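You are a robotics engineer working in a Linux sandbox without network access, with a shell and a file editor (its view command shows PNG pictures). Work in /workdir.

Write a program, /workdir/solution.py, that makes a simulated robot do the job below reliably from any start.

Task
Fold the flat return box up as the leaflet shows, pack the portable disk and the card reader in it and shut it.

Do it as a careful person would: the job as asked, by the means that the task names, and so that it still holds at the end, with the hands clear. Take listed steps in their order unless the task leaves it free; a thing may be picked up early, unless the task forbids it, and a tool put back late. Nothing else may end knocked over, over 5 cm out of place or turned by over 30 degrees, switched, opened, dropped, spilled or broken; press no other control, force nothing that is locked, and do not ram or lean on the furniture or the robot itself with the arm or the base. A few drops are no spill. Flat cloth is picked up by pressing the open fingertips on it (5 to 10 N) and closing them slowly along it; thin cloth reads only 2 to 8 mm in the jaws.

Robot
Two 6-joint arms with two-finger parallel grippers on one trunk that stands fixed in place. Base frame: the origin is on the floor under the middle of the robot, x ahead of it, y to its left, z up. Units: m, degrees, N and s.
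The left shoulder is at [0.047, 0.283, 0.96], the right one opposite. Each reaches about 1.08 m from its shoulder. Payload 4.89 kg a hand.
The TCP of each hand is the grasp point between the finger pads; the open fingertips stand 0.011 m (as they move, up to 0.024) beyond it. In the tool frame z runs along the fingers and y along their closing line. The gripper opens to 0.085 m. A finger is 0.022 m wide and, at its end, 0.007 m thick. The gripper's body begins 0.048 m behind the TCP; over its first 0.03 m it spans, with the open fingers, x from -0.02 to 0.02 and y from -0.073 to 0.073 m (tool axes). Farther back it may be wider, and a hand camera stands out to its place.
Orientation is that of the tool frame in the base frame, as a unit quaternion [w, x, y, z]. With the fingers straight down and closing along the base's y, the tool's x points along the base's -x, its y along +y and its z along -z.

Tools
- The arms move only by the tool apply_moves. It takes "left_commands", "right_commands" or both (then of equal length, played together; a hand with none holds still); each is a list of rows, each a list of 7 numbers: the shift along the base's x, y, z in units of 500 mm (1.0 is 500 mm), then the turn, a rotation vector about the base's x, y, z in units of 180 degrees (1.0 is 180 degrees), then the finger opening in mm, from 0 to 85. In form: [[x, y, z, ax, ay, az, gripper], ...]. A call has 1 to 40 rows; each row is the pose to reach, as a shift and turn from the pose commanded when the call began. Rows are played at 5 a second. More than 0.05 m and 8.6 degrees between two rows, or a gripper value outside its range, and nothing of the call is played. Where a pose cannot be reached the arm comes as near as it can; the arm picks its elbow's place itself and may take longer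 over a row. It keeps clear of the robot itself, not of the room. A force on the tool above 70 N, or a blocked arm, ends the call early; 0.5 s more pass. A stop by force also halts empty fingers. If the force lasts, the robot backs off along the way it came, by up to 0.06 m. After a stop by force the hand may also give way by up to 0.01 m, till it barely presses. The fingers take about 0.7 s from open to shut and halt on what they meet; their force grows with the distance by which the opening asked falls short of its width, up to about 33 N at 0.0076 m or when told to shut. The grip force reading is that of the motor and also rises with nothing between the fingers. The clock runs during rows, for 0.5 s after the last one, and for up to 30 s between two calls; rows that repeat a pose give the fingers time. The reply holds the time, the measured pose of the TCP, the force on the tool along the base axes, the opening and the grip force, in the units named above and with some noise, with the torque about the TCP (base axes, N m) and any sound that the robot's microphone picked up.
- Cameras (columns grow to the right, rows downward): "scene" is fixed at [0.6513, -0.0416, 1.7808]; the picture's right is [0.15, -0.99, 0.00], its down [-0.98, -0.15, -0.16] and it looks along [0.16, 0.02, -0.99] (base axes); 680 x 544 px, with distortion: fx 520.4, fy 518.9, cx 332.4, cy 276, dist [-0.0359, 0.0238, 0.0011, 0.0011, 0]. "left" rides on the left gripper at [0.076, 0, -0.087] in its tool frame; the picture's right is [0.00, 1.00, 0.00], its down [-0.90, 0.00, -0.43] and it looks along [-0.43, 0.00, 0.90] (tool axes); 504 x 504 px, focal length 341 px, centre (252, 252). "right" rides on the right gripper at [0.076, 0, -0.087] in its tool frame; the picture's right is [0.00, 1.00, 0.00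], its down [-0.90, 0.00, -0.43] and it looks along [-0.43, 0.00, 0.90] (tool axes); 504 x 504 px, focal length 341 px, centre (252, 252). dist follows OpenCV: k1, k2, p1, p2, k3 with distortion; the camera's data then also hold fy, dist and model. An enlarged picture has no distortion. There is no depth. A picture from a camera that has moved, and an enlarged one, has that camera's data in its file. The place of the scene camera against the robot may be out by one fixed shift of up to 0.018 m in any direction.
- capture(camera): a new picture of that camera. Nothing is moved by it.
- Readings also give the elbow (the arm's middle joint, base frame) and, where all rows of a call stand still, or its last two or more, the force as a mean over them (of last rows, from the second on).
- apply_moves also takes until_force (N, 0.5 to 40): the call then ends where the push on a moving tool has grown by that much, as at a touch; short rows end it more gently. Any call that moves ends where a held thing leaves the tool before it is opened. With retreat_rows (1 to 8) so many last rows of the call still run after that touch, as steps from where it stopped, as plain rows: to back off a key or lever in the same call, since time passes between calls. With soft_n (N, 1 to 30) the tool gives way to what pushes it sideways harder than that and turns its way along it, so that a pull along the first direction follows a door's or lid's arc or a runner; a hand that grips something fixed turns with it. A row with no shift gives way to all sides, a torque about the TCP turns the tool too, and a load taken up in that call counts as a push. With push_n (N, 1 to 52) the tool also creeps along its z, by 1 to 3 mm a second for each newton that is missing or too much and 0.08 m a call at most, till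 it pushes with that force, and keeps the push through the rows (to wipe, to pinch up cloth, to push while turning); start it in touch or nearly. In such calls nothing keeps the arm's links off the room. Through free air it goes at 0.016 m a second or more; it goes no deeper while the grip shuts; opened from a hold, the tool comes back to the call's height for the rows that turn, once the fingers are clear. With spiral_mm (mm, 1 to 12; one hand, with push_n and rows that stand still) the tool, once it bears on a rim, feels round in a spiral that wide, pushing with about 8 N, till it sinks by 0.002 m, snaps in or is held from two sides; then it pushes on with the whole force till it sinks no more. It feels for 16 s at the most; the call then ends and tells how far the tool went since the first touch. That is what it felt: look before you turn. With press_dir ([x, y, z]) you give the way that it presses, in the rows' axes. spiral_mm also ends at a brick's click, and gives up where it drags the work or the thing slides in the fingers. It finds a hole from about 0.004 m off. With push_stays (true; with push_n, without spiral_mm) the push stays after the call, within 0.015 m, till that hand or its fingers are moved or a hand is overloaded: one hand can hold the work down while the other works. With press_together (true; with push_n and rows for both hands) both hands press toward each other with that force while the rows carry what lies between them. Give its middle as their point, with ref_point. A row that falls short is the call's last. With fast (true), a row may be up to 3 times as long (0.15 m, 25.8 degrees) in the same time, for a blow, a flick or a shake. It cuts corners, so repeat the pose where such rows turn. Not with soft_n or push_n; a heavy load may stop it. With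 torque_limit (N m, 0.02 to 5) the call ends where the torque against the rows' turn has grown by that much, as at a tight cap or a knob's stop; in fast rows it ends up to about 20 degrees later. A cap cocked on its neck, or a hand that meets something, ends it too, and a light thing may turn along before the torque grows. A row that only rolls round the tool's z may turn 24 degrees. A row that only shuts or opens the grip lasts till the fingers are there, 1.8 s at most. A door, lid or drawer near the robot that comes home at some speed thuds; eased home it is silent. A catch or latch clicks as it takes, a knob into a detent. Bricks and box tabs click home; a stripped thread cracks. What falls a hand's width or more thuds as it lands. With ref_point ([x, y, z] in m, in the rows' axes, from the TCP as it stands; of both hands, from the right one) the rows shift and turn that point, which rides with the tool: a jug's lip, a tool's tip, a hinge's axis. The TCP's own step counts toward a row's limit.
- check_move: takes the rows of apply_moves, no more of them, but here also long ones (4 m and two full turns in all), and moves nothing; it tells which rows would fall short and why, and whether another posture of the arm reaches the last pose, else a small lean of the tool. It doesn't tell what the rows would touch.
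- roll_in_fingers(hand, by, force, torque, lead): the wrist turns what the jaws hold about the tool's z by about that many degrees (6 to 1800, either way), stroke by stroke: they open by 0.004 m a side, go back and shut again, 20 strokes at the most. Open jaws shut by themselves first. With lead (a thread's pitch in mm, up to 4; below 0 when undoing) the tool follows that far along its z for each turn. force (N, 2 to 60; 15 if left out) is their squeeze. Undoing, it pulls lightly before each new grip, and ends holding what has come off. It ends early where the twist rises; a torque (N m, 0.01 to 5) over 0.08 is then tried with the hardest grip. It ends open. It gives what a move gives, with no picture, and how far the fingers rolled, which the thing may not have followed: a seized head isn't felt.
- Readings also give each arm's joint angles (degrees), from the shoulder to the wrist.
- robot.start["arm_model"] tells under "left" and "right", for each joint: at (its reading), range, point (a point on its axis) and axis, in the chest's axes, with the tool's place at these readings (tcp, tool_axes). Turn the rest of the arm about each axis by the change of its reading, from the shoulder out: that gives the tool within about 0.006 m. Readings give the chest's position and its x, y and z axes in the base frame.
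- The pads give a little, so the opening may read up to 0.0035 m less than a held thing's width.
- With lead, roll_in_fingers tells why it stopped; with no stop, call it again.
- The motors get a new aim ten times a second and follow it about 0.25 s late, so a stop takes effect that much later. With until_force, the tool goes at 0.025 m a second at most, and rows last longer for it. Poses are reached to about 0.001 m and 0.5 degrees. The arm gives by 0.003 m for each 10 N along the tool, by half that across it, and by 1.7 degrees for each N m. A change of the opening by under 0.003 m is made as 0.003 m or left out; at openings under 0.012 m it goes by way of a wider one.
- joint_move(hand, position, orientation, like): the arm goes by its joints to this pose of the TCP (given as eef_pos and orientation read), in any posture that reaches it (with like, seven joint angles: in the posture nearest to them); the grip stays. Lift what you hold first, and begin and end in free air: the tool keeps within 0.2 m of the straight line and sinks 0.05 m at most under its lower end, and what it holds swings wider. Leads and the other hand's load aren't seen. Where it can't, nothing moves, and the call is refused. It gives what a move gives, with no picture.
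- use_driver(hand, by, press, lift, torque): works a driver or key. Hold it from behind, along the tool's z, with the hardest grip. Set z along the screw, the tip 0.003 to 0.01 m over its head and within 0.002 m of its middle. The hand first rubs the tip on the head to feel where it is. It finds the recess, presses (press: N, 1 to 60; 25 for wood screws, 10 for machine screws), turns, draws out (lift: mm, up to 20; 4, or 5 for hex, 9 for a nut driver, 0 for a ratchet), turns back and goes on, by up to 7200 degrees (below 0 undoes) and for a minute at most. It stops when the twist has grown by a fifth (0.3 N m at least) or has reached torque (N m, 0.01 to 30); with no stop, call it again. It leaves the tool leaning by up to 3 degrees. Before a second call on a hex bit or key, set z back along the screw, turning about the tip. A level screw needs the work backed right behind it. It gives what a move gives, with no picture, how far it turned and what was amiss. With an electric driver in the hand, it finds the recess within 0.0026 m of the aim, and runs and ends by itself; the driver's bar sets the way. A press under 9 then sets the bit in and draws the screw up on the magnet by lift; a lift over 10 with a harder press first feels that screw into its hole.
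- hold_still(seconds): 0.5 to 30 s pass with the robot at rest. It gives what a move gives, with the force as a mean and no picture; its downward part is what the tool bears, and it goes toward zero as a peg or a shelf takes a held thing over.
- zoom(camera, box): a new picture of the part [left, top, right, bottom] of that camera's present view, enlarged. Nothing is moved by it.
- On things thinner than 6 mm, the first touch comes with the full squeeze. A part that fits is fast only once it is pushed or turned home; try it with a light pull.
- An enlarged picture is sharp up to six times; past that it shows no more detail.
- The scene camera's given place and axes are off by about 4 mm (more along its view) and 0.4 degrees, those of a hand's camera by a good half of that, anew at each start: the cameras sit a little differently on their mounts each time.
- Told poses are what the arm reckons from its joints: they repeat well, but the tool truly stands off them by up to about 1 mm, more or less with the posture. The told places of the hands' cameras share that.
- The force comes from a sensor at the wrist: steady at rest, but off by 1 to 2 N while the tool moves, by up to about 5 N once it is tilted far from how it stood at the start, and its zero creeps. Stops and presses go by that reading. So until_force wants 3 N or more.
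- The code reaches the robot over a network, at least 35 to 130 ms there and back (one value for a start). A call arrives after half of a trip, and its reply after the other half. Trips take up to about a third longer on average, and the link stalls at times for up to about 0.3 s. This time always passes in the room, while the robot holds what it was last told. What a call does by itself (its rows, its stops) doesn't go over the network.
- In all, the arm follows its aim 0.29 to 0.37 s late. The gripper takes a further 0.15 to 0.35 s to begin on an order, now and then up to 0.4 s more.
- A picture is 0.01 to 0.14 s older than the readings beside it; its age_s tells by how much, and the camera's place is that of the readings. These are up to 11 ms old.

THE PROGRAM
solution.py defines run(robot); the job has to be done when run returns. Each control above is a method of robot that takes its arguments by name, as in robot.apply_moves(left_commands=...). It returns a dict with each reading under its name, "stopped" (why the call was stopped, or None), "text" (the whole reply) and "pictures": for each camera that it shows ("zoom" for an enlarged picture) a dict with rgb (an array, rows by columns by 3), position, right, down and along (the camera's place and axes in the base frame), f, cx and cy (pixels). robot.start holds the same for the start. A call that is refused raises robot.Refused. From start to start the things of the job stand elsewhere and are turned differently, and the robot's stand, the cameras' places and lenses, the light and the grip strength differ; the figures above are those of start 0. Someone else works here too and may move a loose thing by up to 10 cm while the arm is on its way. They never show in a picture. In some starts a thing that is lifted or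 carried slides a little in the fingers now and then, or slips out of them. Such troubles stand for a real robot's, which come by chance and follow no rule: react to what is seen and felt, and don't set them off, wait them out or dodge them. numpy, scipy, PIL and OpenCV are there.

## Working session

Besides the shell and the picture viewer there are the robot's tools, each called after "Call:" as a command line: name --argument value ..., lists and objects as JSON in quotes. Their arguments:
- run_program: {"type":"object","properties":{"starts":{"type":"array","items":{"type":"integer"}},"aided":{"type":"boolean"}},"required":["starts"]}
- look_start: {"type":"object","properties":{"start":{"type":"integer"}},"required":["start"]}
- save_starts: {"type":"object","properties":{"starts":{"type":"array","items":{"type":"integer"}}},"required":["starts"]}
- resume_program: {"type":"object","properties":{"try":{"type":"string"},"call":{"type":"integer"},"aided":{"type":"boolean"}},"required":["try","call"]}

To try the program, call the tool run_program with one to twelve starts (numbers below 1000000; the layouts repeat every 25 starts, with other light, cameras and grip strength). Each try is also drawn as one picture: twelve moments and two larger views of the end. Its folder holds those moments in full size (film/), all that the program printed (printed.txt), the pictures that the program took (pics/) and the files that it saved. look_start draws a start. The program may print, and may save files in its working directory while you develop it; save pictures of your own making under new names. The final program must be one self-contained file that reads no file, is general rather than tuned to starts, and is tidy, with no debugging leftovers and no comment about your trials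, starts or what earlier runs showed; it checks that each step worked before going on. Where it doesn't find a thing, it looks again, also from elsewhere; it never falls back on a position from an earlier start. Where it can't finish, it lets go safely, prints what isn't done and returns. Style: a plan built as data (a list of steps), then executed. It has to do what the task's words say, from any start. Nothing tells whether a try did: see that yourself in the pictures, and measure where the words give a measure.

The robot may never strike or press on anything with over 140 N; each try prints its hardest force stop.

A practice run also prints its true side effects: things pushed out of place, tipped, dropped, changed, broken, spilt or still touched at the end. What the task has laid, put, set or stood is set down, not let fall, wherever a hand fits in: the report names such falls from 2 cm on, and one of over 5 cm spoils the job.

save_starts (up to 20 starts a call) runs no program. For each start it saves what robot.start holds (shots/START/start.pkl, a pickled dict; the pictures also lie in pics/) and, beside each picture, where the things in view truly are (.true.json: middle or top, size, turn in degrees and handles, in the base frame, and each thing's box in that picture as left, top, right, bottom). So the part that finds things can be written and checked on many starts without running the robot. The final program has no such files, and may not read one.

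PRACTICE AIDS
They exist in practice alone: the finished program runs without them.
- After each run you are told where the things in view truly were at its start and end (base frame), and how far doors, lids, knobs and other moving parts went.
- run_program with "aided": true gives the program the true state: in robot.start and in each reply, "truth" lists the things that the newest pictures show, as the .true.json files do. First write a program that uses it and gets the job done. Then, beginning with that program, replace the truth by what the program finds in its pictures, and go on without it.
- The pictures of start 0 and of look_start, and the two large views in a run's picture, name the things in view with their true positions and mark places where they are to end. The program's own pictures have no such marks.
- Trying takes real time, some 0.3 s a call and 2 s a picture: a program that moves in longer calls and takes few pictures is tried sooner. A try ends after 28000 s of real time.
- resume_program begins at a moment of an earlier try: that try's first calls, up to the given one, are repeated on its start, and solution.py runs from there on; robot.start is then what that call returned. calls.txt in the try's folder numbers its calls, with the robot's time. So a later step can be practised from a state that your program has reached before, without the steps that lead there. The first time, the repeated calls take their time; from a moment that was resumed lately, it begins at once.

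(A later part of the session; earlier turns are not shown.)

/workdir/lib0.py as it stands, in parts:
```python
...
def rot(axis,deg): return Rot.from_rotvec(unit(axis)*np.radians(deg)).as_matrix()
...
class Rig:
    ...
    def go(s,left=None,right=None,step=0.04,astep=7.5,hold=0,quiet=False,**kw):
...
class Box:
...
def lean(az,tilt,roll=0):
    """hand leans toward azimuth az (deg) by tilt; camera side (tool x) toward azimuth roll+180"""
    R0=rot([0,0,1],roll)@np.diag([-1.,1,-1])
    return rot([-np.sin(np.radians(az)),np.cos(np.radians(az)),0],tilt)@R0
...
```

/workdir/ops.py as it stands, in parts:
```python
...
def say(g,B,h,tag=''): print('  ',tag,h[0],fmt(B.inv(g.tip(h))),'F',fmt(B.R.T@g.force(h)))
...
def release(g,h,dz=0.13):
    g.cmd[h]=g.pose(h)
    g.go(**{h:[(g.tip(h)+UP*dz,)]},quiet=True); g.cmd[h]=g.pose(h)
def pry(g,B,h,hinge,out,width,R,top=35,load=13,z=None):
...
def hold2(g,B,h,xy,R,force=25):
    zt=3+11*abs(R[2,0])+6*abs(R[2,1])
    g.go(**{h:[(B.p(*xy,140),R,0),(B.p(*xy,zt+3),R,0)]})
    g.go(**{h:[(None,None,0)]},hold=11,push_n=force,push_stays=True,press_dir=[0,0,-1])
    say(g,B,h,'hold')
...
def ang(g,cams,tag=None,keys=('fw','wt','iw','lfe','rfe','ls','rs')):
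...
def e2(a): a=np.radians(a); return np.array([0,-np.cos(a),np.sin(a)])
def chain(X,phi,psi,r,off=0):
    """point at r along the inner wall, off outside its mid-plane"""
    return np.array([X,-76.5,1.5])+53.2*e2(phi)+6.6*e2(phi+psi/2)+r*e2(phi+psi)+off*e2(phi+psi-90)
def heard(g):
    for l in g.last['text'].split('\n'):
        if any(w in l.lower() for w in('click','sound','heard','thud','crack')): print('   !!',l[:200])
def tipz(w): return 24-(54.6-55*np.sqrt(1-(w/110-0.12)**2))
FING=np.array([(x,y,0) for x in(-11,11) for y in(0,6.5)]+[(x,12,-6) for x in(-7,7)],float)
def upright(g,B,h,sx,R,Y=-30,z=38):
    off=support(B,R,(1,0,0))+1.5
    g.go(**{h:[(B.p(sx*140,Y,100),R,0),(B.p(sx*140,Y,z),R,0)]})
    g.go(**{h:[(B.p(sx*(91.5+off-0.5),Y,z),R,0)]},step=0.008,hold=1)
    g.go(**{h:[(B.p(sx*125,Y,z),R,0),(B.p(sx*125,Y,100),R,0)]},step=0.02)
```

Call:
resume_program --try "015_start0" --call 84 --aided true

```text
start 0: the program ran to its end; ended at 262 s after 51 calls; force stops 0; side effects: return box is still touched; picture: runs/022_start0/film.png
truly, at the start (base frame, m): flat return box middle [0.817, 0.13, 0.741], turned -15.0 degrees; portable disk middle [0.735, -0.142, 0.748], turned -48.0 degrees; flat return box inside top [0.817, 0.131, 0.743], turned -15.0 degrees; card reader middle [0.958, -0.103, 0.748], turned 65.0 degrees; flat return box left back ear middle [0.728, 0.259, 0.741], turned to 0.0 degrees (shut 90.0, open 0.0); flat return box left side middle [0.702, 0.16, 0.741], turned to -0.0 degrees (shut 90.0, open 0.0); flat return box left front ear middle [0.676, 0.06, 0.741], turned to -0.0 degrees (shut 90.0, open 0.0); flat return box left lid wing middle [0.765, 0.355, 0.741], turned to 0.0 degrees (shut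 90.0, open 0.0); flat return box back wall middle [0.843, 0.229, 0.741], turned to -0.0 degrees (shut 90.0, open 0.0); flat return box lid middle [0.868, 0.324, 0.741], turned to 0.0 degrees (shut 90.0, open 0.0); flat return box front wall middle [0.79, 0.03, 0.741], turned to -0.0 degrees (shut 90.0, open 0.0); flat return box wall top middle [0.783, 0.001, 0.741], turned to -0.0 degrees (shut 90.0, open 0.0); flat return box inner wall middle [0.775, -0.028, 0.741], turned to -0.0 degrees (shut 90.0, open 0.0); flat return box lid flap middle [0.891, 0.415, 0.741], turned to 0.0 degrees (shut 90.0, open 0.0); flat return box right back ear middle [0.957, 0.199, 0.741], turned to 0.0 degrees (shut 90.0, open 0.0); flat return box right side middle [0.931, 0.1, 0.741], turned to -0.0 degrees (shut 90.0, open 0.0)
truly, at the end (base frame, m): flat return box middle [0.763, 0.221, 0.741], turned 0.0 degrees; portable disk middle [0.735, -0.142, 0.748], turned -48.0 degrees; flat return box inside top [0.763, 0.223, 0.743], turned 0.0 degrees; card reader middle [0.958, -0.103, 0.748], turned 65.0 degrees; flat return box front wall middle [0.764, 0.118, 0.742], turned to -0.0 degrees (shut 90.0, open 0.0); flat return box back wall middle [0.763, 0.324, 0.741], turned to 0.2 degrees (shut 90.0, open 0.0); flat return box left front ear middle [0.697, 0.143, 0.772], turned to 81.5 degrees (shut 90.0, open 0.0); flat return box left back ear middle [0.697, 0.298, 0.772], turned to 81.6 degrees (shut 90.0, open 0.0); flat return box wall top middle [0.764, 0.088, 0.742], turned to 1.8 degrees (shut 90.0, open 0.0); flat return box right back ear middle [0.837, 0.299, 0.776], turned to 81.5 degrees (shut 90.0, open 0.0); flat return box right front ear middle [0.837, 0.143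, 0.776], turned to 79.8 degrees (shut 90.0, open 0.0); flat return box inner wall middle [0.764, 0.059, 0.748], turned to 12.7 degrees (shut 90.0, open 0.0); flat return box left side middle [0.668, 0.221, 0.768], turned to 82.3 degrees (shut 90.0, open 0.0); flat return box right side middle [0.864, 0.221, 0.767], turned to 70.1 degrees (shut 90.0, open 0.0); flat return box lid middle [0.763, 0.422, 0.742], turned to -0.2 degrees (shut 90.0, open 0.0); flat return box left lid wing middle [0.656, 0.425, 0.742], turned to 0.0 degrees (shut 90.0, open 0.0)
truly, parts that move: flat return box left back ear turns from 90 (shut) to 0 (open) degrees: 0 at the start, 0 to 81.7 on the way, 81.6 at the end; flat return box left side turns from 90 (shut) to 0 (open) degrees: -0 at the start, -0 to 90.7 on the way, 82.3 at the end; flat return box left front ear turns from 90 (shut) to 0 (open) degrees: -0 at the start, -0 to 81.6 on the way, 81.5 at the end; flat return box left lid wing turns from 90 (shut) to 0 (open) degrees: 0 at the start, 0 to 0 on the way, 0 at the end; flat return box back wall turns from 90 (shut) to 0 (open) degrees: -0 at the start, -0.1 to 0.2 on the way, 0.2 at the end; flat return box lid turns from 90 (shut) to 0 (open) degrees: 0 at the start, -0.2 to 0.1 on the way, -0.2 at the end; flat return box front wall turns from 90 (shut) to 0 (open) degrees: -0 at the start, -0 to 6.3 on the way, -0 at the end; flat return box wall top turns from 90 (shut) to 0 (open) degrees: -0 at the start, -0 to 15.1 on the way, 1.8 at the end
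   hold l [0.1 -111.8 3.9] F [-9.6 0.2 25.6]
  short right 6.2 []
   z -0.1 edge 3 15.7 cmd [0.0 -191.4 0.3] r [-0.1 -198.0 0.0] F [-1.2 -15.7 2.0]
   lifted r [0.4 -181.9 37.7] F [-0.2 -10.4 5.7]
   hold l [-0.3 45.4 3.9] F [-9.0 -2.0 26.0]
   [ 3 40 60] gap 60.5 0.1 r [-0.7 -217.3 22.5] F [0.5 -2.9 -0.3]
   [25 44 60] gap 59.9 0.0 r [-0.1 -191.6 57.8] F [0.3 -0.5 -0.3]
   [70 44 60] gap 59.9 0.0 r [0.8 -119.7 91.0] F [0.9 -2.4 0.2]
      fw -0.0 wt 1.8 iw 12.7 lfe 81.5 rfe 79.8 ls 82.3 rs 70.1 [0.763, 0.221, 0.741] 0.0 
   [90 44 60] gap 59.9 0.1 r [0.9 -85.0 88.5] F [0.9 -2.4 0.8]
      fw -0.0 wt 1.8 iw 12.7 lfe 81.5 rfe 79.8 ls 82.3 rs 70.1 [0.763, 0.221, 0.741] 0.0 
   [90 65 60] gap 59.9 0.0 r [1.2 -72.2 78.9] F [0.9 -2.4 0.5]
      fw -0.0 wt 1.8 iw 12.7 lfe 81.5 rfe 79.8 ls 82.3 rs 70.1 [0.763, 0.221, 0.741] 0.0 
   [90 90 60] gap 59.9 0.0 r [1.2 -62.3 59.6] F [0.8 -2.2 0.6]
      fw -0.0 wt 1.8 iw 12.7 lfe 81.5 rfe 79.8 ls 82.3 rs 70.1 [0.763, 0.221, 0.741] 0.0 
   [ 90 115  48] gap 48.1 0.2 r [0.3 -56.7 43.4] F [0.7 -2.2 0.7]
      fw -0.0 wt 1.8 iw 12.7 lfe 81.5 rfe 79.8 ls 82.3 rs 70.1 [0.763, 0.221, 0.741] 0.0 
   [ 90 135  39] gap 39.2 0.0 r [-0.1 -59.0 30.8] F [1.0 -1.9 0.7]
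      fw -0.0 wt 1.8 iw 12.7 lfe 81.5 rfe 79.8 ls 82.3 rs 70.1 [0.763, 0.221, 0.741] 0.0 
   [ 90 155  27] gap 25.9 0.0 r [-0.1 -64.3 21.2] F [0.9 -1.8 0.4]
      fw -0.0 wt 1.8 iw 12.7 lfe 81.5 rfe 79.8 ls 82.3 rs 70.1 [0.763, 0.221, 0.741] 0.0 
   [ 90 170  17] gap 16.7 0.2 r [-0.6 -69.6 17.0] F [0.9 -1.8 0.6]
      fw -0.0 wt 1.8 iw 12.7 lfe 81.5 rfe 79.8 ls 82.3 rs 70.1 [0.763, 0.221, 0.741] 0.0 
   [ 90 180   9] gap 9.2 0.1 r [-0.7 -73.4 15.0] F [0.8 -2.0 0.6]
      fw -0.0 wt 1.8 iw 12.7 lfe 81.5 rfe 79.8 ls 82.3 rs 70.1 [0.763, 0.221, 0.741] 0.0
```

```bash
cd /workdir && sed -n 100,108p runs/022_start0/calls.txt; cat > e1.py <<'EOF'
def run(robot):
    robot.start=robot.hold_still(seconds=0.5)
    g=Rig(robot); B=Box(0.7632,0.2208,0.3); h='right'
    X=0; out=np.array([0,-1.,0])
    def pose(phi,psi,w):
        A=phi+psi; Rb=lean(180,np.interp(A,[50,120],[0,20]),0)
        if A<=90:
            p=chain(X,phi,psi,51.9,1.5)+out*9; p[2]=max(p[2]-18,1.5)
        else:
            n=e2(A-90); p=chain(X,phi,psi,np.interp(A,[90,130,180],[34,36,40]),1.5)+n*max(-(FING@Rb.T)@n)
        return (B.p(*(p+Rb@[0,-w/2,24-tipz(w)])),B.R@Rb,w)
    cur=np.array((0,10,60))
    g.go(right=[pose(0,0,60)],hold=2); say(g,B,h)
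    for m in ((0,25,60),(3,40,60),(25,44,60),(45,44,60),(70,44,60),(90,44,60),(90,65,60),(90,90,60),(90,115,48),(90,135,39),(90,155,27),(90,170,17),(90,180,9)):
        m=np.array(m); n=int(np.abs(m-cur)[:2].sum()/5)+2
        g.go(right=[pose(*(cur*(1-t)+m*t)) for t in np.linspace(0,1,n)[1:]],step=0.01,hold=3); cur=m
        say(g,B,h,f'{m} gap {g.last["right_finger_gap"]*1000:.1f} {g.last["right_finger_force"]}'); heard(g)
        ang(g,('right','left') if m[0]>60 else ('right',),f'b{m[0]+m[1]}')
        if m[0]>20 and g.T['front wall']['now']<5: return
EOF
cat lib0.py ops.py e1.py > solution.py
```

```text
100 211.2 s apply_moves
101 213.2 s apply_moves
102 216.8 s apply_moves
103 218.2 s apply_moves
104 220.8 s apply_moves
105 224.0 s apply_moves
106 225.0 s apply_moves
107 227.8 s apply_moves
108 230.4 s apply_moves
```

Call:
resume_program --try "022_start0" --call 105 --aided true

```text
start 0: the program ran to its end; ended at 235 s after 8 calls; force stops 0; side effects: return box is still touched; picture: runs/023_start0/film.png
truly, at the start (base frame, m): flat return box middle [0.817, 0.13, 0.741], turned -15.0 degrees; portable disk middle [0.735, -0.142, 0.748], turned -48.0 degrees; flat return box inside top [0.817, 0.131, 0.743], turned -15.0 degrees; card reader middle [0.958, -0.103, 0.748], turned 65.0 degrees; flat return box left back ear middle [0.728, 0.259, 0.741], turned to 0.0 degrees (shut 90.0, open 0.0); flat return box left side middle [0.702, 0.16, 0.741], turned to -0.0 degrees (shut 90.0, open 0.0); flat return box left front ear middle [0.676, 0.06, 0.741], turned to -0.0 degrees (shut 90.0, open 0.0); flat return box left lid wing middle [0.765, 0.355, 0.741], turned to 0.0 degrees (shut 90.0, open 0.0); flat return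 box back wall middle [0.843, 0.229, 0.741], turned to -0.0 degrees (shut 90.0, open 0.0); flat return box lid middle [0.868, 0.324, 0.741], turned to 0.0 degrees (shut 90.0, open 0.0); flat return box front wall middle [0.79, 0.03, 0.741], turned to -0.0 degrees (shut 90.0, open 0.0); flat return box wall top middle [0.783, 0.001, 0.741], turned to -0.0 degrees (shut 90.0, open 0.0); flat return box inner wall middle [0.775, -0.028, 0.741], turned to -0.0 degrees (shut 90.0, open 0.0); flat return box lid flap middle [0.891, 0.415, 0.741], turned to 0.0 degrees (shut 90.0, open 0.0); flat return box right back ear middle [0.957, 0.199, 0.741], turned to 0.0 degrees (shut 90.0, open 0.0); flat return box right side middle [0.931, 0.1, 0.741], turned to -0.0 degrees (shut 90.0, open 0.0)
truly, at the end (base frame, m): flat return box middle [0.763, 0.221, 0.741], turned 0.0 degrees; flat return box inside top [0.763, 0.222, 0.743], turned 0.0 degrees; card reader middle [0.958, -0.103, 0.748], turned 65.0 degrees; flat return box back wall middle [0.763, 0.324, 0.741], turned to 0.2 degrees (shut 90.0, open 0.0); flat return box left back ear middle [0.696, 0.298, 0.772], turned to 81.6 degrees (shut 90.0, open 0.0); flat return box inner wall middle [0.763, 0.059, 0.748], turned to 12.5 degrees (shut 90.0, open 0.0); flat return box right back ear middle [0.836, 0.299, 0.776], turned to 81.5 degrees (shut 90.0, open 0.0); flat return box wall top middle [0.763, 0.088, 0.742], turned to 1.6 degrees (shut 90.0, open 0.0); flat return box left side middle [0.668, 0.221, 0.768], turned to 82.3 degrees (shut 90.0, open 0.0); flat return box front wall middle [0.763, 0.118, 0.741], turned to -0.0 degrees (shut 90.0, open 0.0); flat return box right side middle [0.863, 0.221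, 0.767], turned to 70.1 degrees (shut 90.0, open 0.0); flat return box left front ear middle [0.697, 0.143, 0.772], turned to 81.6 degrees (shut 90.0, open 0.0); flat return box right front ear middle [0.836, 0.143, 0.776], turned to 79.9 degrees (shut 90.0, open 0.0); flat return box lid middle [0.762, 0.422, 0.742], turned to -0.1 degrees (shut 90.0, open 0.0); flat return box left lid wing middle [0.655, 0.425, 0.742], turned to 0.0 degrees (shut 90.0, open 0.0); flat return box right lid wing middle [0.869, 0.426, 0.742], turned to 0.1 degrees (shut 90.0, open 0.0)
truly, parts that move: flat return box left back ear turns from 90 (shut) to 0 (open) degrees: 0 at the start, 0 to 81.7 on the way, 81.6 at the end; flat return box left side turns from 90 (shut) to 0 (open) degrees: -0 at the start, -0 to 90.7 on the way, 82.3 at the end; flat return box left front ear turns from 90 (shut) to 0 (open) degrees: -0 at the start, -0 to 81.6 on the way, 81.6 at the end; flat return box left lid wing turns from 90 (shut) to 0 (open) degrees: 0 at the start, 0 to 0 on the way, 0 at the end; flat return box back wall turns from 90 (shut) to 0 (open) degrees: -0 at the start, -0.1 to 0.2 on the way, 0.2 at the end; flat return box lid turns from 90 (shut) to 0 (open) degrees: 0 at the start, -0.2 to 0.1 on the way, -0.1 at the end; flat return box front wall turns from 90 (shut) to 0 (open) degrees: -0 at the start, -0.1 to 4.4 on the way, -0 at the end; flat return box wall top turns from 90 (shut) to 0 (open) degrees: -0 at the start, -0 to 15.1 on the way, 1.6 at the end
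    r [0.5 -227.4 -2.9] F [-0.6 -2.0 0.8]
   [ 0 25 60] gap 60.5 0.0 r [0.4 -223.6 0.7] F [1.8 -3.1 0.0]
      fw -0.0 wt 2.8 iw 13.8 lfe 81.6 rfe 79.9 ls 82.3 rs 70.1 [0.763, 0.221, 0.741] 0.0 
   [ 3 40 60] gap 60.8 0.1 r [0.6 -214.3 18.1] F [0.6 -3.6 -0.0]
      fw 4.4 wt 7.4 iw 20.7 lfe 81.6 rfe 79.9 ls 82.3 rs 70.1 [0.763, 0.221, 0.741] 0.0 
   [25 44 60] gap 59.9 0.0 r [0.4 -187.6 54.0] F [0.4 -0.7 -0.0]
      fw -0.0 wt 1.6 iw 12.5 lfe 81.6 rfe 79.9 ls 82.3 rs 70.1 [0.763, 0.221, 0.741] 0.0
```

```bash
cd /workdir && cat > e1.py <<'EOF'
def run(robot):
    robot.start=robot.hold_still(seconds=0.5)
    g=Rig(robot); B=Box(0.7632,0.2208,0.3); h='right'
    X=0; out=np.array([0,-1.,0])
    def pose(phi,psi,w):
        A=phi+psi; Rb=lean(180,np.interp(A,[50,120],[0,20]),0)
        if A<=90:
            p=chain(X,phi,psi,51.9,1.5)+out*11; p[2]=max(p[2]-16,1.5)
        else:
            n=e2(A-90); p=chain(X,phi,psi,np.interp(A,[90,130,180],[35,36,40]),1.5)+n*max(-(FING@Rb.T)@n)
        return (B.p(*(p+Rb@[0,-w/2,24-tipz(w)])),B.R@Rb,w)
    cur=np.array((0,10,0))
    g.go(right=[(B.p(0,-215,15),None,0),pose(0,0,0)],hold=2); say(g,B,h)
    for m in ((0,25,0),(3,40,0),(25,44,0),(70,44,0),(90,44,0),(90,65,0),(90,80,0),(90,80,60),(90,100,54),(90,115,48),(90,135,39),(90,155,27),(90,170,17),(90,180,9)):
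        m=np.array(m); n=int(np.abs(m-cur)[:2].sum()/5+abs(m-cur)[2]/5)+2
        g.go(right=[pose(*(cur*(1-t)+m*t)) for t in np.linspace(0,1,n)[1:]],step=0.01,hold=3); cur=m
        say(g,B,h,f'{m} gap {g.last["right_finger_gap"]*1000:.1f} {g.last["right_finger_force"]}'); heard(g)
        ang(g,('right','left') if m[0]>60 else ('right',),f'b{m[0]+m[1]}')
        if m[0]>20 and g.T['front wall']['now']<m[0]*0.6: return
EOF
cat lib0.py ops.py e1.py > solution.py
```

```text
(no output)
```

Call:
resume_program --try "022_start0" --call 105 --aided true

```text
start 0: the program crashed; ended at 264 s after 30 calls; force stops 0; side effects: return box is still touched; return box front is still touched; return box inner is still touched; picture: runs/024_start0/film.png
truly, at the start (base frame, m): flat return box middle [0.817, 0.13, 0.741], turned -15.0 degrees; portable disk middle [0.735, -0.142, 0.748], turned -48.0 degrees; flat return box inside top [0.817, 0.131, 0.743], turned -15.0 degrees; card reader middle [0.958, -0.103, 0.748], turned 65.0 degrees; flat return box left back ear middle [0.728, 0.259, 0.741], turned to 0.0 degrees (shut 90.0, open 0.0); flat return box left side middle [0.702, 0.16, 0.741], turned to -0.0 degrees (shut 90.0, open 0.0); flat return box left front ear middle [0.676, 0.06, 0.741], turned to -0.0 degrees (shut 90.0, open 0.0); flat return box left lid wing middle [0.765, 0.355, 0.741], turned to 0.0 degrees (shut 90.0, open 0.0); flat return box back wall middle [0.843, 0.229, 0.741], turned to -0.0 degrees (shut 90.0, open 0.0); flat return box lid middle [0.868, 0.324, 0.741], turned to 0.0 degrees (shut 90.0, open 0.0); flat return box front wall middle [0.79, 0.03, 0.741], turned to -0.0 degrees (shut 90.0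, open 0.0); flat return box wall top middle [0.783, 0.001, 0.741], turned to -0.0 degrees (shut 90.0, open 0.0); flat return box inner wall middle [0.775, -0.028, 0.741], turned to -0.0 degrees (shut 90.0, open 0.0); flat return box lid flap middle [0.891, 0.415, 0.741], turned to 0.0 degrees (shut 90.0, open 0.0); flat return box right back ear middle [0.957, 0.199, 0.741], turned to 0.0 degrees (shut 90.0, open 0.0); flat return box right side middle [0.931, 0.1, 0.741], turned to -0.0 degrees (shut 90.0, open 0.0)
truly, at the end (base frame, m): flat return box middle [0.763, 0.221, 0.741], turned 0.0 degrees; portable disk middle [0.735, -0.142, 0.748], turned -48.0 degrees; flat return box inside top [0.763, 0.223, 0.743], turned 0.0 degrees; card reader middle [0.958, -0.103, 0.748], turned 65.0 degrees; flat return box inner wall middle [0.764, 0.176, 0.798], turned to 78.2 degrees (shut 90.0, open 0.0); flat return box wall top middle [0.764, 0.149, 0.798], turned to 13.7 degrees (shut 90.0, open 0.0); flat return box back wall middle [0.763, 0.324, 0.741], turned to 0.2 degrees (shut 90.0, open 0.0); flat return box front wall middle [0.764, 0.146, 0.768], turned to 93.7 degrees (shut 90.0, open 0.0); flat return box left back ear middle [0.696, 0.298, 0.773], turned to 81.6 degrees (shut 90.0, open 0.0); flat return box right back ear middle [0.831, 0.298, 0.773], turned to 81.5 degrees (shut 90.0, open 0.0); flat return box left front ear middle [0.694, 0.157, 0.772], turned to 109.7 degrees (shut 90.0, open 0.0); flat return box right front ear middle [0.833, 0.158, 0.772], turned to 111.2 degrees (shut 90.0, open 0.0); flat return box left side middle [0.667, 0.221, 0.768], turned to 79.7 degrees (shut 90.0, open 0.0); flat return box right side middle [0.86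, 0.221, 0.768], turned to 79.8 degrees (shut 90.0, open 0.0); flat return box lid middle [0.763, 0.422, 0.742], turned to -0.2 degrees (shut 90.0, open 0.0); flat return box left lid wing middle [0.656, 0.425, 0.742], turned to 0.0 degrees (shut 90.0, open 0.0)
truly, parts that move: flat return box left back ear turns from 90 (shut) to 0 (open) degrees: 0 at the start, 0 to 81.6 on the way, 81.6 at the end; flat return box left side turns from 90 (shut) to 0 (open) degrees: -0 at the start, -0 to 82.3 on the way, 79.7 at the end; flat return box left front ear turns from 90 (shut) to 0 (open) degrees: -0 at the start, -0 to 120.8 on the way, 109.7 at the end; flat return box left lid wing turns from 90 (shut) to 0 (open) degrees: 0 at the start, 0 to 0 on the way, 0 at the end; flat return box back wall turns from 90 (shut) to 0 (open) degrees: -0 at the start, -0 to 0.2 on the way, 0.2 at the end; flat return box lid turns from 90 (shut) to 0 (open) degrees: 0 at the start, -0.2 to 0 on the way, -0.2 at the end; flat return box front wall turns from 90 (shut) to 0 (open) degrees: -0 at the start, -0.1 to 95.5 on the way, 93.7 at the end; flat return box wall top turns from 90 (shut) to 0 (open) degrees: -0 at the start, -0 to 19.8 on the way, 13.7 at the end
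    r [-0.4 -198.3 1.7] F [0.4 -0.3 0.5]
   [ 0 25  0] gap 0.0 26.4 r [0.2 -197.0 7.8] F [-1.3 -7.1 1.2]
      fw -0.1 wt 2.2 iw 14.1 lfe 81.6 rfe 79.9 ls 82.3 rs 70.1 [0.763, 0.221, 0.741] 0.0 
   [ 3 40  0] gap 0.0 26.1 r [0.2 -188.0 26.2] F [-0.4 -7.4 2.2]
      fw -0.0 wt 10.7 iw 27.3 lfe 81.6 rfe 79.9 ls 82.3 rs 70.1 [0.763, 0.221, 0.741] 0.0 
   [25 44  0] gap 0.0 26.5 r [0.6 -160.6 61.6] F [1.0 -4.6 0.7]
      fw 16.1 wt 17.0 iw 39.1 lfe 81.6 rfe 79.9 ls 82.3 rs 70.1 [0.763, 0.221, 0.741] 0.0 
   [70 44  0] gap 0.0 26.6 r [0.3 -90.3 96.0] F [1.8 -3.9 1.5]
      fw 62.5 wt 15.8 iw 39.8 lfe 83.5 rfe 79.8 ls 81.1 rs 70.1 [0.763, 0.221, 0.741] 0.0 
   [90 44  0] gap 0.0 27.1 r [-0.5 -54.6 93.8] F [1.8 -3.6 1.8]
      fw 87.0 wt 13.4 iw 34.8 lfe 88.9 rfe 90.8 ls 80.3 rs 70.1 [0.763, 0.221, 0.741] 0.0 
   [90 65  0] gap 0.0 26.8 r [0.0 -41.7 84.7] F [0.6 -4.5 3.6]
      fw 93.4 wt 16.3 iw 40.1 lfe 109.5 rfe 102.9 ls 80.1 rs 71.6 [0.763, 0.221, 0.741] 0.0 
   [90 80  0] gap 0.0 26.0 r [0.3 -35.0 75.4] F [-0.6 -5.6 6.1]
      fw 95.5 wt 19.4 iw 49.1 lfe 119.5 rfe 109.5 ls 76.5 rs 73.9 [0.763, 0.221, 0.741] 0.0 
   [90 80 60] gap 61.2 1.5 r [1.1 -63.5 69.9] F [-0.2 -1.1 4.2]
      fw 94.5 wt 19.8 iw 51.6 lfe 108.1 rfe 109.1 ls 74.5 rs 74.0 [0.763, 0.221, 0.741] 0.0 
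  short right 10.7 []
   [ 90 100  54] gap 56.9 5.3 r [1.9 -53.7 63.8] F [2.6 2.8 16.8]
      fw 94.4 wt 15.6 iw 63.4 lfe 108.8 rfe 110.0 ls 75.8 rs 75.4 [0.763, 0.221, 0.741] 0.0 
  short right 16.3 []
   [ 90 115  48] gap 51.7 9.1 r [1.7 -50.4 58.9] F [3.8 7.9 23.9]
      fw 93.7 wt 13.3 iw 73.6 lfe 108.8 rfe 110.2 ls 77.7 rs 77.6 [0.763, 0.221, 0.741] 0.0 
  short right 27.5 []
Traceback (most recent call last):
  File "solution.py", line 240, in run
    g.go(right=[pose(*(cur*(1-t)+m*t)) for t in np.linspace(0,1,n)[1:]],step=0.01,hold=3); cur=m
    ~~~~^^^^^^^^^^^^^^^^^^^^^^^^^^^^^^^^^^^^^^^^^^^^^^^^^^^^^^^^^^^^^^^^^^^^^^^^^^^^^^^^^
  File "solution.py", line 74, in go
    if e>0.02 and not s.last['stopped'] and not kw: raise RuntimeError('short')
                                                    ^^^^^^^^^^^^^^^^^^^^^^^^^^^
RuntimeError: short
```

```bash
cd /workdir && cat > e1.py <<'EOF'
def run(robot):
    robot.start=robot.hold_still(seconds=0.5)
    g=Rig(robot); B=Box(0.7617,0.2204,0.3); h='right'
    X=0; out=np.array([0,-1.,0])
    upright(g,B,h,-1,B.R@lean(-90,20,0))
    R=B.R@lean(-120,40,0)
    g.go(right=[(B.p(0,-100,100),R,0),(B.p(140,-40,90),),(B.p(140,-40,40),),(B.p(125,-40,40),)]); g.go(right=[(B.p(108,-40,40),)],step=0.004,hold=2); ang(g,('right',))
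    g.go(right=[(B.p(135,-40,40),),(B.p(135,-40,90),),(B.p(0,-205,100),B.R@lean(0,0,90))])
    R=B.R@lean(0,0,90)
    release(g,'left',0.09)
    hold2(g,B,'left',(0,-100),B.R@lean(90,45,0),32); B=Box(0.7627,0.2206,0.3)
    pry(g,B,h,(X,-133),(0,-1),55.2,R,top=45,load=15)
    hinge=np.array([X,-132,2.5])
    def at(a):
        if a<=90:
            p=hinge+e2(a)*56+e2(a-90)*1.5+out*11; p[2]=max(p[2]-13,1.5); return p
        return hinge+e2(a)*43+e2(a-90)*1.5+out*11
    b=14
    for m in (45,70,90,100):
        g.go(right=[(B.p(*at(a)),R,0) for a in np.linspace(b,m,7)],step=0.01,hold=2); b=m
        say(g,B,h,f'{m}'); ang(g,('right',))
    g.go(right=[(B.p(*at(70)),),(B.p(X,-205,30),),(B.p(X,-205,30),B.R@lean(0,0,0))],step=0.015)
    release(g,'left',0.09)
    hold2(g,B,'left',(0,45),B.R@lean(90,35,0),32)
    ang(g,('right','left'))
EOF
cat lib0.py ops.py e1.py > solution.py
```

```text
(no output)
```

Call:
resume_program --try "015_start0" --call 84 --aided true

```text
start 0: the program ran to its end; ended at 239 s after 32 calls; force stops 0; side effects: return box is still touched; picture: runs/025_start0/film.png
truly, at the start (base frame, m): flat return box middle [0.817, 0.13, 0.741], turned -15.0 degrees; portable disk middle [0.735, -0.142, 0.748], turned -48.0 degrees; flat return box inside top [0.817, 0.131, 0.743], turned -15.0 degrees; card reader middle [0.958, -0.103, 0.748], turned 65.0 degrees; flat return box left back ear middle [0.728, 0.259, 0.741], turned to 0.0 degrees (shut 90.0, open 0.0); flat return box left side middle [0.702, 0.16, 0.741], turned to -0.0 degrees (shut 90.0, open 0.0); flat return box left front ear middle [0.676, 0.06, 0.741], turned to -0.0 degrees (shut 90.0, open 0.0); flat return box left lid wing middle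 [0.765, 0.355, 0.741], turned to 0.0 degrees (shut 90.0, open 0.0); flat return box back wall middle [0.843, 0.229, 0.741], turned to -0.0 degrees (shut 90.0, open 0.0); flat return box lid middle [0.868, 0.324, 0.741], turned to 0.0 degrees (shut 90.0, open 0.0); flat return box front wall middle [0.79, 0.03, 0.741], turned to -0.0 degrees (shut 90.0, open 0.0); flat return box wall top middle [0.783, 0.001, 0.741], turned to -0.0 degrees (shut 90.0, open 0.0); flat return box inner wall middle [0.775, -0.028, 0.741], turned to -0.0 degrees (shut 90.0, open 0.0); flat return box lid flap middle [0.891, 0.415, 0.741], turned to 0.0 degrees (shut 90.0, open 0.0); flat return box right back ear middle [0.957, 0.199, 0.741], turned to 0.0 degrees (shut 90.0, open 0.0); flat return box right side middle [0.931, 0.1, 0.741], turned to -0.0 degrees (shut 90.0, open 0.0)
truly, at the end (base frame, m): flat return box middle [0.763, 0.221, 0.741], turned 0.0 degrees; flat return box inside top [0.763, 0.223, 0.743], turned 0.0 degrees; card reader middle [0.958, -0.103, 0.748], turned 65.0 degrees; flat return box back wall middle [0.762, 0.324, 0.741], turned to 0.2 degrees (shut 90.0, open 0.0); flat return box inner wall middle [0.763, 0.067, 0.761], turned to 46.9 degrees (shut 90.0, open 0.0); flat return box left back ear middle [0.696, 0.298, 0.772], turned to 81.6 degrees (shut 90.0, open 0.0); flat return box right back ear middle [0.831, 0.299, 0.773], turned to 81.5 degrees (shut 90.0, open 0.0); flat return box wall top middle [0.763, 0.088, 0.742], turned to 1.4 degrees (shut 90.0, open 0.0); flat return box left side middle [0.668, 0.221, 0.768], turned to 82.3 degrees (shut 90.0, open 0.0); flat return box right side middle [0.86, 0.221, 0.768], turned to 78.4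 degrees (shut 90.0, open 0.0); flat return box front wall middle [0.763, 0.118, 0.742], turned to 0.2 degrees (shut 90.0, open 0.0); flat return box lid middle [0.762, 0.422, 0.742], turned to -0.1 degrees (shut 90.0, open 0.0); flat return box right front ear middle [0.832, 0.143, 0.773], turned to 79.8 degrees (shut 90.0, open 0.0); flat return box left front ear middle [0.697, 0.143, 0.772], turned to 81.6 degrees (shut 90.0, open 0.0); flat return box right lid wing middle [0.869, 0.426, 0.742], turned to 0.1 degrees (shut 90.0, open 0.0); flat return box left lid wing middle [0.655, 0.425, 0.742], turned to 0.0 degrees (shut 90.0, open 0.0)
truly, parts that move: flat return box left back ear turns from 90 (shut) to 0 (open) degrees: 0 at the start, 0 to 81.7 on the way, 81.6 at the end; flat return box left side turns from 90 (shut) to 0 (open) degrees: -0 at the start, -0 to 90.2 on the way, 82.3 at the end; flat return box left front ear turns from 90 (shut) to 0 (open) degrees: -0 at the start, -0 to 81.6 on the way, 81.6 at the end; flat return box left lid wing turns from 90 (shut) to 0 (open) degrees: 0 at the start, 0 to 0 on the way, 0 at the end; flat return box back wall turns from 90 (shut) to 0 (open) degrees: -0 at the start, -0.4 to 0.2 on the way, 0.2 at the end; flat return box lid turns from 90 (shut) to 0 (open) degrees: 0 at the start, -0.2 to 0.1 on the way, -0.1 at the end; flat return box front wall turns from 90 (shut) to 0 (open) degrees: -0 at the start, -0 to 0.4 on the way, 0.2 at the end; flat return box wall top turns from 90 (shut) to 0 (open) degrees: -0 at the start, -0 to 14.3 on the way, 1.4 at the end
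      fw 0.0 wt -0.0 iw -0.0 lfe 81.6 rfe 79.9 ls 82.3 rs 92.0 [0.762, 0.22, 0.741] 0.0 
   hold l [0.6 -100.2 5.9] F [-9.7 -0.5 26.2]
   z -0.2 edge 1 15.7 cmd [0.0 -192.6 0.2] r [0.2 -198.2 0.2] F [-2.3 -16.1 2.4]
   lifted r [0.4 -182.2 38.7] F [-1.7 -12.7 7.1]
   45 r [0.1 -185.4 29.1] F [0.4 -6.6 1.3]
      fw 0.3 wt 11.9 iw 29.9 lfe 81.6 rfe 79.9 ls 82.3 rs 78.4 [0.762, 0.221, 0.742] 0.0 
   70 r [0.3 -164.5 43.0] F [0.2 -3.9 1.1]
      fw 0.3 wt 13.7 iw 57.1 lfe 81.6 rfe 79.9 ls 82.3 rs 78.4 [0.762, 0.221, 0.742] 0.0 
   90 r [0.3 -145.7 45.3] F [-0.2 -3.5 -0.1]
      fw 0.4 wt 13.7 iw 79.6 lfe 81.6 rfe 79.9 ls 82.3 rs 78.4 [0.763, 0.221, 0.742] 0.0 
   100 r [0.3 -137.8 44.6] F [0.7 -3.5 -0.6]
      fw 0.4 wt 13.1 iw 90.8 lfe 81.6 rfe 79.9 ls 82.3 rs 78.4 [0.763, 0.221, 0.742] 0.0 
   hold l [0.4 45.6 3.9] F [-8.8 -1.6 25.7]
      fw 0.2 wt 1.4 iw 46.9 lfe 81.6 rfe 79.8 ls 82.3 rs 78.4 [0.763, 0.221, 0.741] 0.0
```

```bash
cd /workdir && tail -1 runs/025_start0/calls.txt; cat >> ops.py <<'EOF'
def chain2(X,phi,wt,psi,r,off=0):
    return np.array([X,-76.5,1.5])+53.2*e2(phi)+6.6*e2(phi+wt)+r*e2(phi+psi)+off*e2(phi+psi-90)
EOF
cat > e1.py <<'EOF'
def run(robot):
    robot.start=robot.hold_still(seconds=0.5)
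    g=Rig(robot); B=Box(0.7632,0.2210,0.3); h='right'
    X=0; out=np.array([0,-1.,0])
    def pose(phi,wt,psi,r,w):
        A=phi+psi; Rb=lean(180,np.interp(A,[100,170],[0,15]),0)
        n=e2(A-90); p=chain2(X,phi,wt,psi,r,1.5)+n*max(-(FING@Rb.T)@n)
        return (B.p(*(p+Rb@[0,-w/2,24-tipz(w)])),B.R@Rb,w)
    cur=np.array((0,12,96,26,0))
    g.go(right=[(B.p(0,-195,25),None,0),pose(*cur)],step=0.008,hold=2); say(g,B,h); ang(g,('right',))
    for m in ((20,12,96,28,0),(50,12,96,30,0),(75,12,96,32,0),(87,12,96,34,0),(87,12,96,34,50),(88,12,120,36,42),(88,20,140,38,32),(90,40,160,40,22),(90,80,180,42,12),(90,90,180,42,0)):
        m=np.array(m); n=int(np.abs(m-cur)[[0,2,4]].sum()/5)+2
        g.go(right=[pose(*(cur*(1-t)+m*t)) for t in np.linspace(0,1,n)[1:]],step=0.01,hold=3); cur=m
        say(g,B,h,f'{m} gap {g.last["right_finger_gap"]*1000:.1f} {g.last["right_finger_force"]}'); heard(g)
        ang(g,('right','left') if m[0]>60 else ('right',),f'b{m[0]+m[2]}')
        if m[0]>20 and g.T['front wall']['now']<m[0]*0.6: return
EOF
cat lib0.py ops.py e1.py > solution.py
```

```text
116 238.8 s capture
```

Call:
resume_program --try "025_start0" --call 116 --aided true

```text
start 0: the program ran to its end; ended at 249 s after 7 calls; force stops 0; side effects: return box is still touched; picture: runs/026_start0/film.png
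truly, at the start (base frame, m): flat return box middle [0.817, 0.13, 0.741], turned -15.0 degrees; portable disk middle [0.735, -0.142, 0.748], turned -48.0 degrees; flat return box inside top [0.817, 0.131, 0.743], turned -15.0 degrees; card reader middle [0.958, -0.103, 0.748], turned 65.0 degrees; flat return box left back ear middle [0.728, 0.259, 0.741], turned to 0.0 degrees (shut 90.0, open 0.0); flat return box left side middle [0.702, 0.16, 0.741], turned to -0.0 degrees (shut 90.0, open 0.0); flat return box left front ear middle [0.676, 0.06, 0.741], turned to -0.0 degrees (shut 90.0, open 0.0); flat return box left lid wing middle [0.765, 0.355, 0.741], turned to 0.0 degrees (shut 90.0, open 0.0); flat return box back wall middle [0.843, 0.229, 0.741], turned to -0.0 degrees (shut 90.0, open 0.0); flat return box lid middle [0.868, 0.324, 0.741], turned to 0.0 degrees (shut 90.0, open 0.0); flat return box front wall middle [0.79, 0.03, 0.741], turned to -0.0 degrees (shut 90.0, open 0.0); flat return box wall top middle [0.783, 0.001, 0.741], turned to -0.0 degrees (shut 90.0, open 0.0); flat return box inner wall middle [0.775, -0.028, 0.741], turned to -0.0 degrees (shut 90.0, open 0.0); flat return box lid flap middle [0.891, 0.415, 0.741], turned to 0.0 degrees (shut 90.0, open 0.0); flat return box right back ear middle [0.957, 0.199, 0.741], turned to 0.0 degrees (shut 90.0, open 0.0); flat return box right side middle [0.931, 0.1, 0.741], turned to -0.0 degrees (shut 90.0, open 0.0)
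truly, at the end (base frame, m): flat return box middle [0.763, 0.221, 0.741], turned 0.0 degrees; portable disk middle [0.735, -0.142, 0.748], turned -48.0 degrees; flat return box inside top [0.763, 0.223, 0.743], turned 0.0 degrees; card reader middle [0.958, -0.103, 0.748], turned 65.0 degrees; flat return box back wall middle [0.763, 0.324, 0.741], turned to 0.2 degrees (shut 90.0, open 0.0); flat return box left back ear middle [0.697, 0.299, 0.772], turned to 81.6 degrees (shut 90.0, open 0.0); flat return box right back ear middle [0.831, 0.299, 0.773], turned to 81.5 degrees (shut 90.0, open 0.0); flat return box left front ear middle [0.697, 0.144, 0.772], turned to 81.5 degrees (shut 90.0, open 0.0); flat return box front wall middle [0.763, 0.118, 0.742], turned to 0.0 degrees (shut 90.0, open 0.0); flat return box inner wall middle [0.763, 0.068, 0.762], turned to 49.8 degrees (shut 90.0, open 0.0); flat return box right front ear middle [0.832, 0.143, 0.773], turned to 79.8 degrees (shut 90.0, open 0.0); flat return box wall top middle [0.763, 0.088, 0.742], turned to -0.2 degrees (shut 90.0, open 0.0); flat return box left side middle [0.668, 0.221, 0.768], turned to 82.3 degrees (shut 90.0, open 0.0); flat return box right side middle [0.86, 0.221, 0.768], turned to 78.4 degrees (shut 90.0, open 0.0); flat return box lid middle [0.763, 0.422, 0.742], turned to -0.2 degrees (shut 90.0, open 0.0); flat return box right lid wing middle [0.87, 0.426, 0.742], turned to 0.1 degrees (shut 90.0, open 0.0)
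truly, parts that move: flat return box left back ear turns from 90 (shut) to 0 (open) degrees: 0 at the start, 0 to 81.7 on the way, 81.6 at the end; flat return box left side turns from 90 (shut) to 0 (open) degrees: -0 at the start, -0 to 90.2 on the way, 82.3 at the end; flat return box left front ear turns from 90 (shut) to 0 (open) degrees: -0 at the start, -0 to 81.6 on the way, 81.5 at the end; flat return box left lid wing turns from 90 (shut) to 0 (open) degrees: 0 at the start, 0 to 0 on the way, 0 at the end; flat return box back wall turns from 90 (shut) to 0 (open) degrees: -0 at the start, -0.4 to 0.2 on the way, 0.2 at the end; flat return box lid turns from 90 (shut) to 0 (open) degrees: 0 at the start, -0.2 to 0.1 on the way, -0.2 at the end; flat return box front wall turns from 90 (shut) to 0 (open) degrees: -0 at the start, -0 to 14.2 on the way, 0 at the end; flat return box wall top turns from 90 (shut) to 0 (open) degrees: -0 at the start, -0.2 to 14.3 on the way, -0.2 at the end
    r [-0.0 -147.0 30.1] F [-0.5 -2.8 1.1]
      fw 1.3 wt 7.5 iw 85.8 lfe 81.6 rfe 79.8 ls 82.3 rs 78.4 [0.763, 0.221, 0.741] 0.0 
   [20 12 96 28  0] gap 0.0 23.6 r [-0.4 -129.0 52.2] F [0.6 -3.2 -0.5]
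      fw 14.2 wt 9.6 iw 88.7 lfe 81.6 rfe 79.8 ls 82.3 rs 78.4 [0.763, 0.221, 0.741] 0.0 
   [50 12 96 30  0] gap 0.0 24.3 r [-0.5 -92.5 70.2] F [0.9 -1.4 0.1]
      fw 0.0 wt -0.2 iw 49.8 lfe 81.5 rfe 79.8 ls 82.3 rs 78.4 [0.763, 0.221, 0.741] 0.0
```

```bash
cd /workdir && python3 - <<'EOF'
s=open('e1.py').read()
s=s.replace("cur=np.array((0,12,96,26,0))","cur=np.array((0,12,112,20,0))")
s=s.replace("((20,12,96,28,0),(50,12,96,30,0),(75,12,96,32,0),(87,12,96,34,0),(87,12,96,34,50),","((25,12,112,20,0),(50,12,105,28,0),(70,12,96,35,0),(87,12,92,35,0),(87,12,92,35,50),")
open('e1.py','w').write(s)
EOF
cat lib0.py ops.py e1.py > solution.py
```

```text
(no output)
```

Call:
resume_program --try "025_start0" --call 116 --aided true

```text
start 0: the program ran to its end; ended at 246 s after 5 calls; force stops 0; side effects: return box is still touched; return box inner is still touched; picture: runs/027_start0/film.png
truly, at the start (base frame, m): flat return box middle [0.817, 0.13, 0.741], turned -15.0 degrees; portable disk middle [0.735, -0.142, 0.748], turned -48.0 degrees; flat return box inside top [0.817, 0.131, 0.743], turned -15.0 degrees; card reader middle [0.958, -0.103, 0.748], turned 65.0 degrees; flat return box left back ear middle [0.728, 0.259, 0.741], turned to 0.0 degrees (shut 90.0, open 0.0); flat return box left side middle [0.702, 0.16, 0.741], turned to -0.0 degrees (shut 90.0, open 0.0); flat return box left front ear middle [0.676, 0.06, 0.741], turned to -0.0 degrees (shut 90.0, open 0.0); flat return box left lid wing middle [0.765, 0.355, 0.741], turned to 0.0 degrees (shut 90.0, open 0.0); flat return box back wall middle [0.843, 0.229, 0.741], turned to -0.0 degrees (shut 90.0, open 0.0); flat return box lid middle [0.868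, 0.324, 0.741], turned to 0.0 degrees (shut 90.0, open 0.0); flat return box front wall middle [0.79, 0.03, 0.741], turned to -0.0 degrees (shut 90.0, open 0.0); flat return box wall top middle [0.783, 0.001, 0.741], turned to -0.0 degrees (shut 90.0, open 0.0); flat return box inner wall middle [0.775, -0.028, 0.741], turned to -0.0 degrees (shut 90.0, open 0.0); flat return box lid flap middle [0.891, 0.415, 0.741], turned to 0.0 degrees (shut 90.0, open 0.0); flat return box right back ear middle [0.957, 0.199, 0.741], turned to 0.0 degrees (shut 90.0, open 0.0); flat return box right side middle [0.931, 0.1, 0.741], turned to -0.0 degrees (shut 90.0, open 0.0)
truly, at the end (base frame, m): flat return box middle [0.763, 0.221, 0.741], turned 0.0 degrees; portable disk middle [0.735, -0.142, 0.748], turned -48.0 degrees; flat return box inside top [0.763, 0.223, 0.743], turned 0.0 degrees; card reader middle [0.958, -0.103, 0.748], turned 65.0 degrees; flat return box inner wall middle [0.763, 0.101, 0.775], turned to 104.4 degrees (shut 90.0, open 0.0); flat return box back wall middle [0.763, 0.324, 0.741], turned to 0.2 degrees (shut 90.0, open 0.0); flat return box wall top middle [0.763, 0.089, 0.752], turned to 9.6 degrees (shut 90.0, open 0.0); flat return box front wall middle [0.763, 0.118, 0.746], turned to 10.5 degrees (shut 90.0, open 0.0); flat return box left back ear middle [0.696, 0.298, 0.772], turned to 81.6 degrees (shut 90.0, open 0.0); flat return box right back ear middle [0.831, 0.299, 0.773], turned to 81.5 degrees (shut 90.0, open 0.0); flat return box left front ear middle [0.697, 0.143, 0.772], turned to 81.6 degrees (shut 90.0, open 0.0); flat return box right front ear middle [0.832, 0.143, 0.773], turned to 79.8 degrees (shut 90.0,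 open 0.0); flat return box left side middle [0.668, 0.221, 0.768], turned to 82.3 degrees (shut 90.0, open 0.0); flat return box right side middle [0.86, 0.221, 0.768], turned to 78.4 degrees (shut 90.0, open 0.0); flat return box lid middle [0.762, 0.422, 0.742], turned to -0.1 degrees (shut 90.0, open 0.0); flat return box right lid wing middle [0.87, 0.426, 0.742], turned to 0.1 degrees (shut 90.0, open 0.0)
truly, parts that move: flat return box left back ear turns from 90 (shut) to 0 (open) degrees: 0 at the start, 0 to 81.6 on the way, 81.6 at the end; flat return box left side turns from 90 (shut) to 0 (open) degrees: -0 at the start, -0 to 82.3 on the way, 82.3 at the end; flat return box left front ear turns from 90 (shut) to 0 (open) degrees: -0 at the start, -0 to 81.6 on the way, 81.6 at the end; flat return box left lid wing turns from 90 (shut) to 0 (open) degrees: 0 at the start, 0 to 0 on the way, 0 at the end; flat return box back wall turns from 90 (shut) to 0 (open) degrees: -0 at the start, -0 to 0.2 on the way, 0.2 at the end; flat return box lid turns from 90 (shut) to 0 (open) degrees: 0 at the start, -0.1 to 0 on the way, -0.1 at the end; flat return box front wall turns from 90 (shut) to 0 (open) degrees: -0 at the start, -0 to 10.5 on the way, 10.5 at the end; flat return box wall top turns from 90 (shut) to 0 (open) degrees: -0 at the start, -0 to 9.6 on the way, 9.6 at the end
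    r [-0.0 -139.2 26.1] F [-0.2 -3.7 1.4]
      fw 2.3 wt 9.0 iw 97.1 lfe 81.6 rfe 79.8 ls 82.3 rs 78.4 [0.763, 0.221, 0.741] 0.0 
   [ 25  12 112  20   0] gap 0.0 23.7 r [-0.2 -120.8 46.4] F [0.9 -4.0 -0.1]
      fw 10.5 wt 9.6 iw 104.4 lfe 81.6 rfe 79.8 ls 82.3 rs 78.4 [0.763, 0.221, 0.741] 0.0
```

```bash
cd /workdir && python3 - <<'EOF'
s=open('e1.py').read()
s=s.replace("Rb=lean(180,np.interp(A,[100,170],[0,15]),0)","Rb=rot([1,0,0],np.interp(A,[130,180],[25,0]))@lean(180,np.interp(A,[130,170],[0,15]),0)")
s=s.replace("cur=np.array((0,12,112,20,0))","cur=np.array((0,12,104,20,0))")
s=s.replace("((25,12,112,20,0),(50,12,105,28,0)","((25,12,106,20,0),(50,12,102,28,0)")
s=s.replace("(B.p(0,-195,25),None,0)","(B.p(0,-195,15),B.R@rot([1,0,0],25)@lean(0,0,0),0)")
open('e1.py','w').write(s)
EOF
cat lib0.py ops.py e1.py > solution.py; python3 -c "
exec(open('lib0.py').read()); print(rot([1,0,0],25)@lean(0,0,0), lean(-90,25,0))"
```

```text
[[-1.   0.   0. ]
 [ 0.   0.9  0.4]
 [ 0.   0.4 -0.9]] [[-1.   0.  -0. ]
 [-0.   0.9  0.4]
 [ 0.   0.4 -0.9]]
```

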